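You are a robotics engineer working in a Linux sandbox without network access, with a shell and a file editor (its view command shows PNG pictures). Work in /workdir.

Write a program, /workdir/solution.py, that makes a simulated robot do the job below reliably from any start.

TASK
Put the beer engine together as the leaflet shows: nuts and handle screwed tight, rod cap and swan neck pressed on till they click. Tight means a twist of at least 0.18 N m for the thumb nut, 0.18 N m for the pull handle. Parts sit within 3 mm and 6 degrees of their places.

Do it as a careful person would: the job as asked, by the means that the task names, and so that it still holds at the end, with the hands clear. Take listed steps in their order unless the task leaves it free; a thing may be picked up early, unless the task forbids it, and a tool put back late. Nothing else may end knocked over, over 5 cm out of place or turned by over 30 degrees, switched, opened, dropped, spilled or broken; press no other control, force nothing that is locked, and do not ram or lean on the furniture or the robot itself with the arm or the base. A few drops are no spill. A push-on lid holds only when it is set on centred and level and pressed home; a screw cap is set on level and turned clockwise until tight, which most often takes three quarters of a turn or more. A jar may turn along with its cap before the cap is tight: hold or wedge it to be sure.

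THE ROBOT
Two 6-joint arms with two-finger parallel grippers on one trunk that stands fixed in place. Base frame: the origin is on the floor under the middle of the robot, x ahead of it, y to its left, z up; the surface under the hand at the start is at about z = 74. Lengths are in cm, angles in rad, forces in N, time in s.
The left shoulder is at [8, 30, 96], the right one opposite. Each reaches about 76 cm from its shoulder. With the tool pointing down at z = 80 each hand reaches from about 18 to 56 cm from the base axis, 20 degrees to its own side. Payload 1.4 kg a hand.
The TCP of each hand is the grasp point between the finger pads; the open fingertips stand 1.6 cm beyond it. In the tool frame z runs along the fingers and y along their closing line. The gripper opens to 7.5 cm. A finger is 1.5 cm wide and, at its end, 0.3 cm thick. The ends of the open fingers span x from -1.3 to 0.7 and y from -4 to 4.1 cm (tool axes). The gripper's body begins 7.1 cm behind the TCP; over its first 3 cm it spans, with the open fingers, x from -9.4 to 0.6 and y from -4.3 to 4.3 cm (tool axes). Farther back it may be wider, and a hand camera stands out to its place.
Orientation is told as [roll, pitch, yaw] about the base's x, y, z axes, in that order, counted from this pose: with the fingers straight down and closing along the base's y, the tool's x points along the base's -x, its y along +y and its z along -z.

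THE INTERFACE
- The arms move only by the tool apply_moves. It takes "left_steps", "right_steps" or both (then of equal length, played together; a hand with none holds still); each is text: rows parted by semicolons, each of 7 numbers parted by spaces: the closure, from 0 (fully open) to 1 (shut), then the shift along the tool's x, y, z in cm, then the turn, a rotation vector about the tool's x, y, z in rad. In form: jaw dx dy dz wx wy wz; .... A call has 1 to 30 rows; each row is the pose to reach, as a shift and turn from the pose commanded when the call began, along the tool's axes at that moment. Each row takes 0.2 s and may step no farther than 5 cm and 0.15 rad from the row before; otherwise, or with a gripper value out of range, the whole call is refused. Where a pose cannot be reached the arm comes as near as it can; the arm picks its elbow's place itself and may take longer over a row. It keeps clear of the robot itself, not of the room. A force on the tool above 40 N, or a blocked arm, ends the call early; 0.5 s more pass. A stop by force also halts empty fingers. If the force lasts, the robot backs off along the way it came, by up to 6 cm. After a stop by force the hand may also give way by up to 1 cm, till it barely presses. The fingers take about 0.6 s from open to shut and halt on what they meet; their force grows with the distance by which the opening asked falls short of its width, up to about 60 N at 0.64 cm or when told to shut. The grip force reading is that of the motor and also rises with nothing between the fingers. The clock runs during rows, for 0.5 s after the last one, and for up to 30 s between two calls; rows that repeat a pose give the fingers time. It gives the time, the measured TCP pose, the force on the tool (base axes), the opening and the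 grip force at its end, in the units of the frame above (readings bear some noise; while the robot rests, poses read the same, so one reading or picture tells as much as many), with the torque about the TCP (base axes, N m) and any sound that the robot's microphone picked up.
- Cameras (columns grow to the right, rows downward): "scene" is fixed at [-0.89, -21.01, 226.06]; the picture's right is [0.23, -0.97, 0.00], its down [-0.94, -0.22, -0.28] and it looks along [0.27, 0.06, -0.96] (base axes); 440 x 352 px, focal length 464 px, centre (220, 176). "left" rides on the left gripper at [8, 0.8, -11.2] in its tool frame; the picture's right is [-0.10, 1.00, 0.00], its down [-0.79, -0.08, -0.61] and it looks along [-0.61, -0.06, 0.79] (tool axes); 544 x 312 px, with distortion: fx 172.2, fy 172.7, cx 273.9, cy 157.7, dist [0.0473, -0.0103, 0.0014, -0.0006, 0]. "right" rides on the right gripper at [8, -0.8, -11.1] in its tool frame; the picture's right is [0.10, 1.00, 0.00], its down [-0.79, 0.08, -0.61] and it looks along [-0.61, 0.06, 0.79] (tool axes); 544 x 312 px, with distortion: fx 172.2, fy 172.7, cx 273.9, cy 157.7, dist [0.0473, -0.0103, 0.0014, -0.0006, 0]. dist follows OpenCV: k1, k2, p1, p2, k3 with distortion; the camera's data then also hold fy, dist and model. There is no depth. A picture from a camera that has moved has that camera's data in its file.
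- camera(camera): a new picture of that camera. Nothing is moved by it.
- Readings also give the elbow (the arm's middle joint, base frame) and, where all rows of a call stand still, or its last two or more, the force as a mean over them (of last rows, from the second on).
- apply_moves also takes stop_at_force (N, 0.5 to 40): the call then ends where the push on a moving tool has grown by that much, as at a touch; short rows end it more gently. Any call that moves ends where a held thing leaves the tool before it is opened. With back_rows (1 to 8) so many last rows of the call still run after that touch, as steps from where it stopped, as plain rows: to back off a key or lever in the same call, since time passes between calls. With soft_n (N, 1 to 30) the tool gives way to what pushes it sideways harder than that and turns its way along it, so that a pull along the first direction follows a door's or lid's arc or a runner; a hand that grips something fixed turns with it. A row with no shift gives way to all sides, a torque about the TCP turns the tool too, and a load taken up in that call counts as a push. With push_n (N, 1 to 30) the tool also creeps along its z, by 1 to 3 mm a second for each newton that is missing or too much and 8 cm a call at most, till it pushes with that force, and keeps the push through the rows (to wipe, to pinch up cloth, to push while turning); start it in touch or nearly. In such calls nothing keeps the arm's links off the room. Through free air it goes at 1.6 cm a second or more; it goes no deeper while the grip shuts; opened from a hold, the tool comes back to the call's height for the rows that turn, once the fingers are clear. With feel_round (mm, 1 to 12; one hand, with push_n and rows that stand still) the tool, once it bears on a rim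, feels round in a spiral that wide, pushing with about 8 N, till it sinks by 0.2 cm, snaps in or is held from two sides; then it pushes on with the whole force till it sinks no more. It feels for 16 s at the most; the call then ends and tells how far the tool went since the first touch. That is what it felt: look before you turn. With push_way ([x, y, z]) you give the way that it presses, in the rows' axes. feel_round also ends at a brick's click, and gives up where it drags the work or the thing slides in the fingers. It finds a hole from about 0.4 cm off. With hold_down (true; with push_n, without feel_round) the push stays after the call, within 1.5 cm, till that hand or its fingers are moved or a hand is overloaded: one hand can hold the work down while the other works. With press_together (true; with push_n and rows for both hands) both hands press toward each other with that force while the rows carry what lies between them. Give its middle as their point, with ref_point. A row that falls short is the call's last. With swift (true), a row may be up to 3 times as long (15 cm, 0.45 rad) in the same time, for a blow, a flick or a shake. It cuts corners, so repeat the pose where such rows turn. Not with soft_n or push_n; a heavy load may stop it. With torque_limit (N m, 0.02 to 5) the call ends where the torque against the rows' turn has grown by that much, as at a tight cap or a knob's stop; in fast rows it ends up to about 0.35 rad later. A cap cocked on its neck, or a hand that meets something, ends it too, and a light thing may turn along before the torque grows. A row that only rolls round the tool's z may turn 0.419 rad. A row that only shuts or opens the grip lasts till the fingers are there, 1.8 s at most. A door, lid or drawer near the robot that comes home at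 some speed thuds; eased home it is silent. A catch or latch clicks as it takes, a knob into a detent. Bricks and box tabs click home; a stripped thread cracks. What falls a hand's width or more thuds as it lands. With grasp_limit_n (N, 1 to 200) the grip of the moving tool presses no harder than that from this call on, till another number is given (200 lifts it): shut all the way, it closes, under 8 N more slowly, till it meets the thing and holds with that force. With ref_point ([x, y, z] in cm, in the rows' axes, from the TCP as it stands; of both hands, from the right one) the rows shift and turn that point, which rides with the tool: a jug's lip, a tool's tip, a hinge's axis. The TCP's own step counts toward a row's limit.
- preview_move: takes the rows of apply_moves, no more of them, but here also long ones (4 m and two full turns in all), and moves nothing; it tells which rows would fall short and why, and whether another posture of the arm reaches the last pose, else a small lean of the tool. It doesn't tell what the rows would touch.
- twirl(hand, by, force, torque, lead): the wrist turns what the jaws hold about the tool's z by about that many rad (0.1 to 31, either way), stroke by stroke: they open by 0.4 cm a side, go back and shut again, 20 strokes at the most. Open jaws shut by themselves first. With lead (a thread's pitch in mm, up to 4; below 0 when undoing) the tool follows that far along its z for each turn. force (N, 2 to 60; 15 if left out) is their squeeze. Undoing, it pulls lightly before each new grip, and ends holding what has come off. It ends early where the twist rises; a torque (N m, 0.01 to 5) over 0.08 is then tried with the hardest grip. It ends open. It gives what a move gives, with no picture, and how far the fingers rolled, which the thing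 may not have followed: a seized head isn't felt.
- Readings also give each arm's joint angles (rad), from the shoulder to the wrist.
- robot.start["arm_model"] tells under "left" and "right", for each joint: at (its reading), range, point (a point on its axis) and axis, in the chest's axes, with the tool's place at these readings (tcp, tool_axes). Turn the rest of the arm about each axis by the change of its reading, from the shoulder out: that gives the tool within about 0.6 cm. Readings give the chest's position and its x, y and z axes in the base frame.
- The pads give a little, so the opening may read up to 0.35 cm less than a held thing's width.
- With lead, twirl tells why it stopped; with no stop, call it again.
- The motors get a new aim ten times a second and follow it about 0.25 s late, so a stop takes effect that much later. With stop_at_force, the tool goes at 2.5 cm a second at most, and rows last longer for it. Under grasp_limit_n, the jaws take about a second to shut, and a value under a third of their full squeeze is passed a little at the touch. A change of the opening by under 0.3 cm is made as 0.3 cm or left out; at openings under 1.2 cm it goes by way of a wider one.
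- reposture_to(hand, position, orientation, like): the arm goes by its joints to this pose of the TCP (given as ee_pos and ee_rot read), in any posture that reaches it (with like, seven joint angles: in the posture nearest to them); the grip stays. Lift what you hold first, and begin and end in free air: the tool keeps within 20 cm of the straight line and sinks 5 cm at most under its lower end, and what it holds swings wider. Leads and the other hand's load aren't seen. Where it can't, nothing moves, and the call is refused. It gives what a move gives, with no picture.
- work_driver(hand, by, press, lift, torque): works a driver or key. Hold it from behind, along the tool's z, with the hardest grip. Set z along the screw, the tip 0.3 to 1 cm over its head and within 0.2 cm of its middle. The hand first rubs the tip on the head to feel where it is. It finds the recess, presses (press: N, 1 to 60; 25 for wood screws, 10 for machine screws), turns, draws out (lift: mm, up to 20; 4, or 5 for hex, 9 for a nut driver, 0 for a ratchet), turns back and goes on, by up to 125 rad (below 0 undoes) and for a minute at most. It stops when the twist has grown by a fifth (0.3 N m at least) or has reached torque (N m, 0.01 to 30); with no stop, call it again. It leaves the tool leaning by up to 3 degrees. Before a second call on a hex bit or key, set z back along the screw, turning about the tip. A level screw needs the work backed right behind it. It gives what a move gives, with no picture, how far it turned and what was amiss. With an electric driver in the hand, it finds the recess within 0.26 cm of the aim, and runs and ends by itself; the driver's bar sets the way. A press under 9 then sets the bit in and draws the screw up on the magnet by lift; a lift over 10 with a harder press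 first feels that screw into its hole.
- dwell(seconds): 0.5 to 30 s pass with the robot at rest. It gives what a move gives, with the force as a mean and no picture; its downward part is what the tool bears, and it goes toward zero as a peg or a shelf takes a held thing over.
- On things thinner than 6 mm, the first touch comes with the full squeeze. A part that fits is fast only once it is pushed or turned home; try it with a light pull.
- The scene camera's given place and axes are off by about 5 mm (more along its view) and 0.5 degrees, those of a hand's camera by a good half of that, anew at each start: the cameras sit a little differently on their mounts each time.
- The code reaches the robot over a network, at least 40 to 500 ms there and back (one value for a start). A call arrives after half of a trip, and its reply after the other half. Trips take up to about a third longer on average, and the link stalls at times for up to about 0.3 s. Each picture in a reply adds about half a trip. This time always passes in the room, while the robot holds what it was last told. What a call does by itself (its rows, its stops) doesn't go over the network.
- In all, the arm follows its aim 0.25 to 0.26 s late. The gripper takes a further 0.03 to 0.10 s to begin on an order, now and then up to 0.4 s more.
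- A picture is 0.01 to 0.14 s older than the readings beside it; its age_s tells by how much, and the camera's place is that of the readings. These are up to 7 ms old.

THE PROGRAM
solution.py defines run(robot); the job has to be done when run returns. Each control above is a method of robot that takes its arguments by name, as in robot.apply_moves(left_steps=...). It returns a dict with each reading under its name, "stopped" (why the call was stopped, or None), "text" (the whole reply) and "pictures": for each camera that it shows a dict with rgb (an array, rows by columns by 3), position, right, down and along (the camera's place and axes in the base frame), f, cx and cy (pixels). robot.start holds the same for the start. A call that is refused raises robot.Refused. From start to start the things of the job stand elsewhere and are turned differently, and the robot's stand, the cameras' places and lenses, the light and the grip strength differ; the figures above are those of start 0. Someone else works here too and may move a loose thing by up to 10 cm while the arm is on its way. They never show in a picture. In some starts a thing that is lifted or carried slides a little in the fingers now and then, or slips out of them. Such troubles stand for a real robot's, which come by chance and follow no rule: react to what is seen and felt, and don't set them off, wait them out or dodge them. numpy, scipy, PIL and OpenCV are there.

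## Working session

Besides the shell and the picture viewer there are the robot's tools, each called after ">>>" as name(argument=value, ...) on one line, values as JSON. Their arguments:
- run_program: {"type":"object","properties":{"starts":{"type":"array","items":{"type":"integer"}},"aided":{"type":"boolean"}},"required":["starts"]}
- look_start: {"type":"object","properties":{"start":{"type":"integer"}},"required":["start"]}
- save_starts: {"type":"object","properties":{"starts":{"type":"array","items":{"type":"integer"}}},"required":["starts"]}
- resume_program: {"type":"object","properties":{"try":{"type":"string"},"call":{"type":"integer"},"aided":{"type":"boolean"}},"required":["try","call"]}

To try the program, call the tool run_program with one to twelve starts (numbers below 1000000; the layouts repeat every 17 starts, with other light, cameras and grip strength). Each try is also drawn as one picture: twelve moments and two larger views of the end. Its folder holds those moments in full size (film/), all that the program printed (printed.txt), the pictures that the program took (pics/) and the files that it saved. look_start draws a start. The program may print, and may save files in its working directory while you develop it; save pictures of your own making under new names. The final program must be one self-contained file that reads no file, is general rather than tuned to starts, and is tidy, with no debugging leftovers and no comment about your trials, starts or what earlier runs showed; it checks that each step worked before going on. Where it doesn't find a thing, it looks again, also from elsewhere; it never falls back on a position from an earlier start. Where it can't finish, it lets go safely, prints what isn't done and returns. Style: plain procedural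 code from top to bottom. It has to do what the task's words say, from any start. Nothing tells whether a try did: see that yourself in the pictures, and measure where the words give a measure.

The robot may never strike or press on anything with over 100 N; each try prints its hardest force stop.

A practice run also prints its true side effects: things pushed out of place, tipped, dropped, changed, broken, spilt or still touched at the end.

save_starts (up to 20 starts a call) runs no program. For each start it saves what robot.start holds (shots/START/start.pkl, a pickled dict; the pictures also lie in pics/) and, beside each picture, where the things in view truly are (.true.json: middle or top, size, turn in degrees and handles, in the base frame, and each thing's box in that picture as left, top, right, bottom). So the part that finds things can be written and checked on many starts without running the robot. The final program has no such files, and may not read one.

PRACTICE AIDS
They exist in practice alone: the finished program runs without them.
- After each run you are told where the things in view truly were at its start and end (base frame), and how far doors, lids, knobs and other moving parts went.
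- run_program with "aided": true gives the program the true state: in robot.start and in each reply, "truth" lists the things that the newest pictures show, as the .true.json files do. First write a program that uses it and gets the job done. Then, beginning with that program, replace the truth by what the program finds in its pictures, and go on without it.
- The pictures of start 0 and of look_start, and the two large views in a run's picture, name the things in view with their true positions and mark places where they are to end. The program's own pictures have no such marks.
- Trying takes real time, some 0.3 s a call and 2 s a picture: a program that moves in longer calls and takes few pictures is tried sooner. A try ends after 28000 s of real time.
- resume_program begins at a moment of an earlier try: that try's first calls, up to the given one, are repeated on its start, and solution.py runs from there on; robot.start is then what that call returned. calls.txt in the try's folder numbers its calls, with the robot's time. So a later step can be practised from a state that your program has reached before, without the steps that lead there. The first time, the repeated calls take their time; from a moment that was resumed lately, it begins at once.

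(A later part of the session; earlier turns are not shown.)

```bash
cd /workdir && ls -la . src dev tmp | head -120
```

```text
.:
total 48
drwxr-xr-x  9 agent agent 4096 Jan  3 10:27 .
drwxr-xr-x 22 root  root  4096 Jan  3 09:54 ..
drwxr-xr-x  2 agent agent 4096 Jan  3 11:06 dev
drwxr-xr-x  2 agent agent 4096 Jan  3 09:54 pics
drwxr-xr-x  9 agent agent 4096 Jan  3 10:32 runs
drwxr-xr-x 19 agent agent 4096 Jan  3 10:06 shots
-rw-r--r--  1 agent agent 5827 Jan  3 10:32 solution.py
drwxr-xr-x  2 agent agent 4096 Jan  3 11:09 src
drwxr-xr-x  3 agent agent 4096 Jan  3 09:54 start0
drwxr-xr-x  2 agent agent 4096 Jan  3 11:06 tmp

dev:
total 60
drwxr-xr-x 2 agent agent 4096 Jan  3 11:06 .
drwxr-xr-x 9 agent agent 4096 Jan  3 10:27 ..
-rw-r--r-- 1 agent agent 5434 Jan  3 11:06 cal.py
-rw-r--r-- 1 agent agent 1822 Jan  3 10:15 crude.py
-rw-r--r-- 1 agent agent 1392 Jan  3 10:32 e1.py
-rw-r--r-- 1 agent agent 1707 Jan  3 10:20 explib.py
-rw-r--r-- 1 agent agent  906 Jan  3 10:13 kin.py
-rw-r--r-- 1 agent agent 1747 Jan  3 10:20 ld.py
-rw-r--r-- 1 agent agent 1405 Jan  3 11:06 off.py
-rw-r--r-- 1 agent agent  638 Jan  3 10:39 pc.py
-rw-r--r-- 1 agent agent  942 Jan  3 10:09 v.py
-rw-r--r-- 1 agent agent 8387 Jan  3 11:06 vision_old.py

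src:
total 84
drwxr-xr-x 2 agent agent  4096 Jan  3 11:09 .
drwxr-xr-x 9 agent agent  4096 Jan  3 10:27 ..
-rw-r--r-- 1 agent agent  2491 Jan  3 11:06 00_head.py
-rw-r--r-- 1 agent agent  7883 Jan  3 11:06 10_shapes.py
-rw-r--r-- 1 agent agent  1867 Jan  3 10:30 20_arm.py
-rw-r--r-- 1 agent agent  8657 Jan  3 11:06 30_vision.py
-rw-r--r-- 1 agent agent  8066 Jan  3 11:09 40_models.py
-rw-r--r-- 1 agent agent  5043 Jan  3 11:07 50_hand.py
-rw-r--r-- 1 agent agent  5022 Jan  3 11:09 60_robot.py
-rw-r--r-- 1 agent agent 15277 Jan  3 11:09 70_plan.py
-rw-r--r-- 1 agent agent  3974 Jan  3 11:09 75_calibrate.py
-rw-r--r-- 1 agent agent  4044 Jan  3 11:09 80_handle.py

tmp:
total 34484
drwxr-xr-x 2 agent agent    4096 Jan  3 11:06 .
drwxr-xr-x 9 agent agent    4096 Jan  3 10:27 ..
-rw-r--r-- 1 agent agent 1738925 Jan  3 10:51 a.png
-rw-r--r-- 1 agent agent    1223 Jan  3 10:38 arm.pkl
-rw-r--r-- 1 agent agent    1750 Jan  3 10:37 arm.py
-rw-r--r-- 1 agent agent     938 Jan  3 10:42 arm2.py
-rw-r--r-- 1 agent agent    1555 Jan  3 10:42 arm3.py
-rw-r--r-- 1 agent agent   23662 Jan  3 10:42 armdata.pkl
-rw-r--r-- 1 agent agent  838049 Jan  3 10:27 b.png
-rw-r--r-- 1 agent agent    2409 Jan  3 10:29 base.py
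-rw-r--r-- 1 agent agent   30904 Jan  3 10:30 basefit.pkl
-rw-r--r-- 1 agent agent     983 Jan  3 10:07 basepos.py
-rw-r--r-- 1 agent agent    1448 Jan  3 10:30 err.py
-rw-r--r-- 1 agent agent    2202 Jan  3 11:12 f1.txt
-rw-r--r-- 1 agent agent    2467 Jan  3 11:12 f2.txt
-rw-r--r-- 1 agent agent    1966 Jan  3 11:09 feas.py
-rw-r--r-- 1 agent agent    1487 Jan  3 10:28 fing.py
-rw-r--r-- 1 agent agent     990 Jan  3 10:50 fric.py
-rw-r--r-- 1 agent agent     831 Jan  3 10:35 hyst.py
-rw-r--r-- 1 agent agent    2014 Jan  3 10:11 leaf.py
-rw-r--r-- 1 agent agent 2840973 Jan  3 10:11 leaflet.png
-rw-r--r-- 1 agent agent 2125723 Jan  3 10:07 m1.png
-rw-r--r-- 1 agent agent 1787553 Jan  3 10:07 m2.png
-rw-r--r-- 1 agent agent     721 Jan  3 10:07 mos.py
-rw-r--r-- 1 agent agent    9608 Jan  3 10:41 parts.pkl
-rw-r--r-- 1 agent agent    6901 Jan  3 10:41 parts.py
-rw-r--r-- 1 agent agent 1566523 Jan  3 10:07 scene0.png
-rw-r--r-- 1 agent agent 1468614 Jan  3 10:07 scene1.png
-rw-r--r-- 1 agent agent 1402948 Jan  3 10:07 scene10.png
-rw-r--r-- 1 agent agent 1701159 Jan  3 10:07 scene11.png
-rw-r--r-- 1 agent agent 1527974 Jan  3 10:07 scene12.png
-rw-r--r-- 1 agent agent 1553013 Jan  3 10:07 scene13.png
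-rw-r--r-- 1 agent agent 1366598 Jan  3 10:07 scene14.png
-rw-r--r-- 1 agent agent 1443642 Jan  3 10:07 scene15.png
-rw-r--r-- 1 agent agent 1385797 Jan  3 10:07 scene16.png
-rw-r--r-- 1 agent agent 1505365 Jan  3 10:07 scene2.png
-rw-r--r-- 1 agent agent 1662059 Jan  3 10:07 scene3.png
-rw-r--r-- 1 agent agent 1515272 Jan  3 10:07 scene4.png
-rw-r--r-- 1 agent agent 1633773 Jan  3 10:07 scene5.png
-rw-r--r-- 1 agent agent 1510697 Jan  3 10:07 scene6.png
-rw-r--r-- 1 agent agent 1496362 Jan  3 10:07 scene7.png
-rw-r--r-- 1 agent agent 1477563 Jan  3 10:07 scene8.png
-rw-r--r-- 1 agent agent 1571993 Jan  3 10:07 scene9.png
-rw-r--r-- 1 agent agent     196 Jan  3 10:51 t.py
```

```bash
cd /workdir && cat src/00_head.py src/10_shapes.py src/20_arm.py src/30_vision.py
```

```text
"""Assembles the beer engine of the leaflet with two arms and their hand cameras.

Lengths are in cm, poses are 4 x 4 matrices, and "the engine frame" has its origin on the
table under the boss, x toward the post and y away from the name plate.
"""
from types import SimpleNamespace

import cv2
import numpy as np
from scipy.sparse.csgraph import dijkstra
from scipy.spatial.transform import Rotation

TABLE = 74.0
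DEG = np.pi / 180
EX, EY, EZ = np.eye(3)


# ---------------------------------------------------------------- poses

def turn(vector):
    """Rotation matrices of one or many rotation vectors."""
    return Rotation.from_rotvec(vector).as_matrix()


def pose(place=(0, 0, 0), axes=np.eye(3)):
    """One or many poses from places and rotation matrices."""
    place, axes = np.asarray(place, float), np.asarray(axes, float)
    out = np.zeros(np.broadcast_shapes(place.shape[:-1], axes.shape[:-2]) + (4, 4))
    out[..., :3, :3], out[..., :3, 3], out[..., 3, 3] = axes, place, 1
    return out


def shift(x=0.0, y=0.0, z=0.0):
    return pose((x, y, z))


def spin(axis, angle):
    """One or many poses that only turn about an axis through the origin."""
    return pose(axes=turn(np.multiply.outer(angle, axis)))


def inverse(T):
    axes = np.swapaxes(T[..., :3, :3], -1, -2)
    return pose(-(axes @ T[..., :3, 3:])[..., 0], axes)


def carry(T, points):
    """Points (n x 3) taken through one or many poses."""
    return np.asarray(points) @ np.swapaxes(T[..., :3, :3], -1, -2) + T[..., None, :3, 3]


def twist(step):
    """The pose of a shift and a rotation vector, given as six numbers."""
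    step = np.asarray(step, float)
    return pose(step[..., :3], turn(step[..., 3:]))


def untwist(T):
    return np.concatenate([T[..., :3, 3], Rotation.from_matrix(T[..., :3, :3]).as_rotvec()], -1)


def between(A, B, share):
    """Poses on the straight way from A to B."""
    return A @ twist(np.multiply.outer(share, untwist(inverse(A) @ B)))


def unit(v):
    return v / (np.linalg.norm(v, axis=-1, keepdims=True) + 1e-12)


def length(v):
    return np.linalg.norm(v, axis=-1)


def upright_to(direction):
    """The shortest rotation that takes z to the direction."""
    axis = np.cross(EZ, unit(direction))
    angle = np.arctan2(length(axis), unit(direction)[2])
    return turn(angle * (unit(axis) if length(axis) > 1e-9 else EX))


def heading(T):
    return np.arctan2(T[1, 0], T[0, 0])


def wrap(angle):
    return (angle + np.pi) % (2 * np.pi) - np.pi


# ---------------------------------------------------------------- solids

def box(x0, x1, y0, y1, z0, z1, colour, at=np.eye(4)):
    low, high = np.array([x0, y0, z0], float), np.array([x1, y1, z1], float)
    return [SimpleNamespace(round=False, T=at @ pose((low + high) / 2), size=abs(high - low) / 2, bore=0,
                            colour=colour, rims=(1, 1))]


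def disc(radius, z0, z1, colour, at=np.eye(4), bore=0, top=None, rims=(1, 1)):
    """A cylinder, tube or cone along the z of the frame; rims tells which ends show an edge."""
    return [SimpleNamespace(round=True, T=at @ shift(z=(z0 + z1) / 2), bore=bore, colour=colour, rims=rims,
                            size=np.array([radius, radius if top is None else top, (z1 - z0) / 2]))]


def lathe(profile, colour):
    """A smooth body of revolution through (radius, z) pairs."""
    return [solid for (r0, z0), (r1, z1) in zip(profile, profile[1:])
            for solid in disc(r0, z0, z1, colour, top=r1, rims=(0, 0))]


def pipe(points, radius, colour):
    points = np.array(points, float)
    return [solid for a, b in zip(points, points[1:])
            for solid in disc(radius, 0, length(b - a), colour, pose(a, upright_to(b - a)), rims=(0, 0))]


def circle(radius, at, stretch=1.0):
    """The edge of a hole or of an oval, as places and tangents."""
    a = stations(2 * np.pi * radius, 12) * 2 * np.pi
    places = radius * np.stack([np.cos(a), stretch * np.sin(a), 0 * a], 1)
    tangents = unit(np.stack([-np.sin(a), stretch * np.cos(a), 0 * a], 1))
    return np.hstack([carry(at, places), tangents @ at[:3, :3].T])


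def line(a, b):
    a, b = np.array(a, float), np.array(b, float)
    places = a + np.outer(stations(length(b - a), 1), b - a)
    return np.hstack([places, np.tile(unit(b - a), (len(places), 1))])


def stations(span, least):
    """Evenly spread shares of a span, a few millimetres apart."""
    n = max(least, int(round(span / (0.2 + span / 70))))
    return (np.arange(n) + 0.5) / n


def solid_edges(s):
    if s.round:
        return [circle(r, s.T @ shift(z=side * s.size[2]))
                for side, outer, shown in zip((-1, 1), s.size, s.rims) if shown for r in (outer, s.bore) if r]
    corners = np.array([(x, y, z) for x in (-1, 1) for y in (-1, 1) for z in (-1, 1)])
    world = carry(s.T, corners * s.size)
    return [line(world[i], world[j]) for i in range(8) for j in range(i) if i ^ j in (1, 2, 4)]


def solid_flanks(s):
    """Stations along the axis of a round solid: place, axis, radius and taper."""
    share = stations(2 * s.size[2], 1)
    places = carry(s.T, np.outer(2 * share - 1, EZ) * s.size[2])
    radii = s.size[0] + share * (s.size[1] - s.size[0])
    taper = (s.size[1] - s.size[0]) / (2 * s.size[2])
    return np.column_stack([places, np.tile(s.T[:3, 2], (len(share), 1)), radii, 0 * share + taper])


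def shape(solids, marks=(), unseen=()):
    """A body made of solids. Marks are further edges; unseen solids fill space but show no edge."""
    edges = [e for s in solids for e in solid_edges(s)] + list(marks)
    flanks = [solid_flanks(s) for s in solids if s.round]
    every = list(solids) + list(unseen)
    return SimpleNamespace(
        edges=np.vstack(edges + [np.zeros((0, 6))]), flanks=np.vstack(flanks + [np.zeros((0, 8))]),
        T=np.array([s.T for s in every]), size=np.array([s.size for s in every]),
        bore=np.array([s.bore for s in every], float), round=np.array([s.round for s in every]),
        colour=np.array([s.colour for s in every]))


def gather(placed):
    """The solids of several (shape, pose) pairs as one body without edges."""
    body = {k: np.concatenate([getattr(s, k) for s, _ in placed]) for k in ("size", "bore", "round", "colour")}
    return SimpleNamespace(T=np.concatenate([T @ s.T for s, T in placed]), **body)


def subset(body, keep):
    return SimpleNamespace(**{k: getattr(body, k)[keep] for k in ("T", "size", "bore", "round", "colour")})


def distances(body, points):
    """Signed distance of each point (n x 3) from each solid, as solids x n."""
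    q = np.abs((points.astype("f4") - body.T[:, None, :3, 3].astype("f4")) @ body.T[:, :3, :3].astype("f4"))
    size, is_round = body.size.astype("f4")[:, None], body.round[:, None]
    radial = np.hypot(q[..., 0], q[..., 1])
    bore = np.where(body.bore > 0, body.bore, -99).astype("f4")[:, None]
    a = np.where(is_round, radial - size[..., :2].max(-1), q[..., 0] - size[..., 0])
    b = np.where(is_round, bore - radial, q[..., 1] - size[..., 1])
    c = q[..., 2] - size[..., 2]
    outside = np.sqrt(np.maximum(a, 0) ** 2 + np.maximum(b, 0) ** 2 + np.maximum(c, 0) ** 2)
    return outside + np.minimum(np.maximum(np.maximum(a, b), c), 0)


def gaps(body, centres, radii, most=2.5):
    """For each set of balls (sets x balls x 3), the least distance from the solids, up to most."""
    flat = centres.reshape(-1, 3).astype("f4")
    radii = np.broadcast_to(radii, centres.shape[:-1]).ravel().astype("f4")
    least, columns, reach = np.full(len(flat), most, "f4"), flat.T.copy(), radii + np.float32(most)
    half = np.where(body.round[:, None], np.maximum(body.size, body.size[:, [1, 0, 2]]), body.size)
    half, middle = (np.abs(body.T[:, :3, :3]) @ half[..., None])[..., 0].astype("f4"), body.T[:, :3, 3].astype("f4")
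    low, high = (columns - reach).min(1, initial=1e3), (columns + reach).max(1, initial=-1e3)
    for i in np.flatnonzero(np.all((middle + half > low) & (middle - half < high), 1)):
        near = np.flatnonzero(np.abs(columns[2] - middle[i, 2]) - reach < half[i, 2])
        for axis in (1, 0):
            near = near[np.abs(columns[axis, near] - middle[i, axis]) - reach[near] < half[i, axis]]
        if len(near):
            least[near] = np.minimum(least[near], distances(subset(body, [i]), flat[near])[0] - radii[near])
    return least.reshape(centres.shape[:-1]).min(-1)


def first_hits(body, eye, targets, swell=0.0):
    """For each solid, the share of the way from the eye at which each sight line enters it."""
    axes = body.T[:, :3, :3]
    o = ((eye - body.T[:, None, :3, 3]) @ axes).astype("f4")
    d = ((targets - eye) @ axes).astype("f4") + np.float32(1e-7)
    size, is_round = np.maximum(body.size + swell, 1e-3).astype("f4")[:, None], body.round[:, None]
    middle, half = -o / d, size / np.abs(d)
    near, far = middle - half, middle + half
    a = d[..., 0] ** 2 + d[..., 1] ** 2
    closest = -(o[..., 0] * d[..., 0] + o[..., 1] * d[..., 1]) / a
    miss = (o[..., 0] * d[..., 1] - o[..., 1] * d[..., 0]) ** 2 / a
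    outer = np.sqrt(np.maximum(size[..., :2].min(-1) ** 2 - miss, 0) / a)
    inner = np.sqrt(np.maximum(np.maximum(body.bore - swell, 0)[:, None] ** 2 * (body.bore > 0)[:, None] - miss, 0) / a)
    enter = np.maximum(np.where(is_round, closest - outer, np.maximum(near[..., 0], near[..., 1])), near[..., 2])
    leave = np.minimum(np.where(is_round, closest + outer, np.minimum(far[..., 0], far[..., 1])), far[..., 2])
    enter = np.where(np.abs(enter - closest) < inner, closest + inner, enter)
    return np.where((enter < leave) & (enter > 0), enter, np.inf)


def outline(body, eye):
    """Edge and silhouette points of a shape with their tangents, for an eye in the shape's frame."""
    centre, axis, radius, taper = np.split(body.flanks, [3, 6, 7], 1)
    view = eye - centre
    along = np.sum(view * axis, 1, keepdims=True)
    across = view - along * axis
    cos = np.clip((radius + taper * along) / (length(across)[:, None] + 1e-9), -1, 1)
    rows = [body.edges]
    for side in (-1, 1):
        out = cos * unit(across) + side * np.sqrt(1 - cos ** 2) * np.cross(axis, unit(across))
        rows.append(np.hstack([centre + radius * out, unit(axis + taper * out)]))
    real = np.concatenate([np.ones(len(body.edges), bool), np.tile(np.abs(cos[:, 0]) < 0.97, 2)])
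    rows = np.vstack(rows)
    return rows[:, :3], rows[:, 3:], real


# ---------------------------------------------------------------- the arms' kinematics

SIDE = {"left": 1, "right": -1}
UPPER, FORE, WRIST, HAND, CRANK, ELBOW = 26.4, 25.226, 7.4, 16.62, 4.4, 0.24
DOWN = np.diag([-1.0, 1, -1])


def joints(hand, T):
    """Joint angles for one or many tool poses, all counted as on the right arm; NaN out of reach."""
    x, y, z = T[..., :3, 0], T[..., :3, 1], T[..., :3, 2]
    wrist = T[..., :3, 3] - CRANK * x - HAND * z - (6, 30 * SIDE[hand], 96)
    swing = np.arctan2(wrist[..., 1], wrist[..., 0])
    outward = np.stack([np.cos(swing), np.sin(swing), 0 * swing], -1)
    dip = np.arctan2(np.sum(z * outward, -1), z[..., 2]) % (2 * np.pi)
    lean = np.arcsin(np.clip(np.sum(z * np.cross(EZ, outward), -1), -1, 1))
    far, high = length(wrist[..., :2]) - 2 - WRIST * np.sin(dip), wrist[..., 2] - WRIST * np.cos(dip)
    cos = (far ** 2 + high ** 2 - UPPER ** 2 - FORE ** 2) / (2 * UPPER * FORE)
    bend = np.arccos(np.where(np.abs(cos) <= 1, cos, np.nan))
    lift = np.arctan2(far, high) - np.arctan2(FORE * np.sin(bend), UPPER + FORE * cos)
    below = outward * np.cos(dip)[..., None] - np.multiply.outer(np.sin(dip), EZ)
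    roll = np.arctan2(-np.sum(y * below, -1), np.sum(x * below, -1))
    return np.stack([swing, lift, bend + ELBOW, dip - lift - bend - ELBOW, lean, roll], -1)


def links(hand, q):
    """The frames after each joint, and last the tool's, for one or many sets of joint angles."""
    forearm = FORE * np.array([-np.sin(ELBOW), 0, np.cos(ELBOW)])
    offsets = [(6, 30 * SIDE[hand], 96), (2, 0, 0), (0, 0, UPPER), forearm, (0, 0, WRIST), (0, 0, 0)]
    frames, T = [], np.eye(4)
    for offset, axis, angle in zip(offsets, (EZ, EY, EY, EY, -EX, EZ), np.moveaxis(q, -1, 0)):
        T = T @ pose(offset) @ spin(axis, angle)
        frames.append(T)
    return frames + [T @ shift(CRANK, 0, HAND)]


# ---------------------------------------------------------------- pictures

def prepare(picture):
    """A picture with its lens, its told pose and its colour gradients."""
    rgb = cv2.GaussianBlur(picture["rgb"].astype("f4"), (0, 0), 0.7)
    tone = 16 * np.sqrt(rgb + 8)
    gx = cv2.Scharr(tone, -1, 1, 0, scale=1 / 32)
    gy = cv2.Scharr(tone, -1, 0, 1, scale=1 / 32)
    xx, xy, yy = (gx * gx).sum(2), (gx * gy).sum(2), (gy * gy).sum(2)
    grain = float(np.percentile(xx + yy, 35))
    slant = np.dstack([xx - yy, 2 * xy]) / (xx + yy + 8 * grain + 3)[..., None]
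    axes = Rotation.from_matrix(np.stack([picture[k] for k in ("right", "down", "along")], 1)).as_matrix()
    return SimpleNamespace(
        rgb=rgb, gx=gx, gy=gy, grain=grain, slant=slant, size=np.array(rgb.shape[1::-1]),
        T=pose(picture["position"], axes), focal=np.array([picture["f"], picture.get("fy", picture["f"])]),
        centre=np.array([picture["cx"], picture["cy"]]) - 0.5, dist=np.array(picture.get("dist", np.zeros(5))))


def lens(view, local):
    """Pixels of points given in the camera's frame; points out of sight land far outside."""
    z = np.maximum(local[..., 2], 1e-3)
    x, y = local[..., 0] / z, local[..., 1] / z
    r = x * x + y * y
    k1, k2, p1, p2, k3 = view.dist
    gain = 1 + r * (k1 + r * (k2 + r * k3))
    bent = np.stack([x * gain + 2 * p1 * x * y + p2 * (r + 2 * x * x),
                     y * gain + p1 * (r + 2 * y * y) + 2 * p2 * x * y], -1)
    return np.where((r < 3.6)[..., None], bent * view.focal + view.centre, -999)


def project(view, points):
    return lens(view, (points - view.T[:3, 3]) @ view.T[:3, :3])


def inside(view, pixels, border=2):
    return np.all((pixels >= border) & (pixels <= view.size - 1 - border), -1)


def sample(image, pixels):
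    """Image values at pixels given as rows x columns x 2."""
    return cv2.remap(image, pixels.astype("f4"), None, cv2.INTER_LINEAR)


def seen_edges(view, body, T, cover=None):
    """The edge points of a shape that this view shows: index, place, pixel and normal in the picture."""
    eye = view.T[:3, 3]
    points, tangents, real = outline(body, carry(inverse(T), [eye])[0])
    points, tangents = carry(T, points), tangents @ T[:3, :3].T
    pixels = project(view, points)
    run = project(view, points + 0.02 * tangents) - pixels
    depth = length(points - eye)
    keep = np.flatnonzero(real & inside(view, pixels, 3) & (length(run) * depth > 0.006 * view.focal[0]))
    if len(keep):
        hits = first_hits(gather([(body, T)]), eye, points[keep], -0.02).min(0)
        if cover is not None:
            hits = np.minimum(hits, first_hits(cover, eye, points[keep], 0.1).min(0) + 0.25 / depth[keep])
        keep = keep[hits > 1 - 0.03 / depth[keep]]
    return keep, points[keep], pixels[keep], unit(run[keep]) @ np.array([[0, 1], [-1, 0]])


def find_edges(view, pixels, normals, reach):
    """Looks along each normal for the picture's edge; gives its offset in pixels and a weight."""
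    offsets = np.arange(-np.ceil(2 * reach) - 1, np.ceil(2 * reach) + 2) / 2
    tangents = normals @ np.array([[0, 1], [-1, 0]])
    spots = pixels[:, None] + offsets[:, None] * normals[:, None]
    gx, gy = (sum(sample(g, spots + s * tangents[:, None]) for s in (-1, 0, 1)) / 3 for g in (view.gx, view.gy))
    across = np.sum((gx * normals[:, :1, None] + gy * normals[:, 1:, None]) ** 2, 2)
    along = np.sum((gx * tangents[:, :1, None] + gy * tangents[:, 1:, None]) ** 2, 2)
    power = np.sqrt(across)
    left, middle, right = power[:, :-2], power[:, 1:-1], power[:, 2:]
    clear = (np.maximum(across - 3 * along, 0) / (across + 5 * view.grain + 3))[:, 1:-1]
    merit = clear * ((middle >= left) & (middle > right)) * middle ** 0.3 * np.exp(-(offsets[1:-1] / reach) ** 2)
    pick = np.arange(len(pixels)), merit.argmax(1)
    curve = np.minimum(left - 2 * middle + right, -1e-6)[pick]
    found = offsets[1:-1][pick[1]] + np.clip(0.25 * (left - right)[pick] / curve, -0.25, 0.25)
    return found, clear[pick] * (merit[pick] > 0)


def pixel_slopes(view, points, pixels, frame):
    """How the pixels move with a shift and turn of the points in the frame's axes (n x 2 x 6)."""
    axes = frame[:3, :3].T
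    moves = np.concatenate([np.broadcast_to(axes[:, None], (3,) + points.shape),
                            np.cross(axes[:, None], points - frame[:3, 3])])
    return np.moveaxis(project(view, points + 1e-4 * moves) - pixels, 0, -1) / 1e-4


def agreement(view, pixels, normals, blur=0.0):
    """How well the picture's edges run across the normals at these pixels, from -1 to 1 each."""
    field = cv2.GaussianBlur(view.slant, (0, 0), blur) if blur else view.slant
    doubled = np.stack([normals[..., 0] ** 2 - normals[..., 1] ** 2, 2 * normals[..., 0] * normals[..., 1]], -1)
    return np.sum(sample(field, pixels) * doubled, -1)


def moved(T, frame, step):
    """A pose after a shift and turn that are given in the frame."""
    return frame @ twist(step) @ inverse(frame) @ T


def refine(pairs, frame, start, reaches):
    """Moves shapes onto the edges of pictures by robust least squares.

    Each pair is a view, the solids that may hide things in it, a shape, its pose and its play. The
    unknowns x have a standard normal prior, and move the shape against that view by play @ x in the frame.
    """
    x = np.array(start, float)
    for reach in reaches:
        rows = [np.zeros((0, len(x) + 3))]
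        for number, (view, cover, body, T, play) in enumerate(pairs):
            _, points, pixels, normals = seen_edges(view, body, moved(T, frame, play @ x), cover)
            if len(points):
                slope = pixel_slopes(view, points, pixels, frame @ pose((play @ x)[:3]))
                rows.append(np.column_stack([np.einsum("ni,nij->nj", normals, slope) @ play,
                                             *find_edges(view, pixels, normals, reach), [number] * len(points)]))
        rows = np.vstack(rows)
        A, (offsets, clear, owner), step = rows[:, :-3], rows[:, -3:].T, 0 * x
        for scale in (0.7 * reach, 0.45 * reach, 0.3 * reach):
            weights = 0.6 * clear / (1 + ((offsets - A @ step) / scale) ** 2) ** 2 / max(1, reach / 2) ** 2
            known = A.T @ (A * weights[:, None]) + np.eye(len(x))
            step = np.linalg.solve(known, A.T @ (weights * offsets) - x)
        x += step
    support = np.bincount(owner.astype(int), clear * np.exp(-((offsets - A @ step) / 0.9) ** 2), len(pairs))
    counts = np.bincount(owner.astype(int), minlength=len(pairs))
    return SimpleNamespace(x=x, doubt=np.linalg.inv(known), counts=counts, scores=support / (counts + 8),
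                           count=counts.sum(), score=support.sum() / (counts.sum() + 8))


def fit(sights, body, T, frame, play, tries=3):
    """Searches the prior's range for the pose that suits the (view, cover) pairs best and refines it."""
    play = np.diag(play)[:, np.array(play) > 0] if np.ndim(play) == 1 else play
    n, seen = play.shape[1], []
    for view, cover in sights:
        _, points, pixels, normals = seen_edges(view, body, T, cover)
        thin = slice(None, None, len(points) // 250 + 1)
        if len(points):
            seen.append((view, points[thin], normals[thin],
                         pixel_slopes(view, points[thin], pixels[thin], frame) @ play))
    starts = [np.zeros(n)]
    sway = max([np.median(length(np.einsum("ni,nij->nj", normals, slope))) for _, _, normals, slope in seen] + [0])
    if sway > 0.8 and tries > 1:
        chance = np.random.default_rng(0)
        crowd = chance.normal(0, 1.2, (900, n))
        for blur, scatter in ((min(sway / 4, 3), 0.4), (min(sway / 8, 2), 0.2), (0.7, 0)):
            moves = moved(np.eye(4), frame, crowd @ play.T)
            merit = np.hstack([agreement(view, project(view, carry(moves, points)), normals, blur)
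                               for view, points, normals, _ in seen]).mean(1)
            best = crowd[np.argsort(-merit * np.exp(-0.01 * np.sum(crowd ** 2, 1)))[:60]]
            crowd = np.vstack([best, np.repeat(best, 12, 0) + chance.normal(0, scatter, (720, n))])
        for x in best:
            apart = [np.sqrt(np.mean((seen[0][3] @ (x - other)) ** 2)) for other in starts[1:]]
            if len(starts) < tries and min(apart + [9]) > 1.5:
                starts.append(x)
    pairs = [(view, cover, body, T, play) for view, cover in sights]
    found = max((refine(pairs, frame, x, (4, 2.5, 1.6)) for x in starts),
                key=lambda f: f.score * np.exp(-0.01 * f.x @ f.x))
    found = refine(pairs, frame, found.x, (1.6, 1.4))
    found.T = moved(T, frame, play @ found.x)
    return found
```

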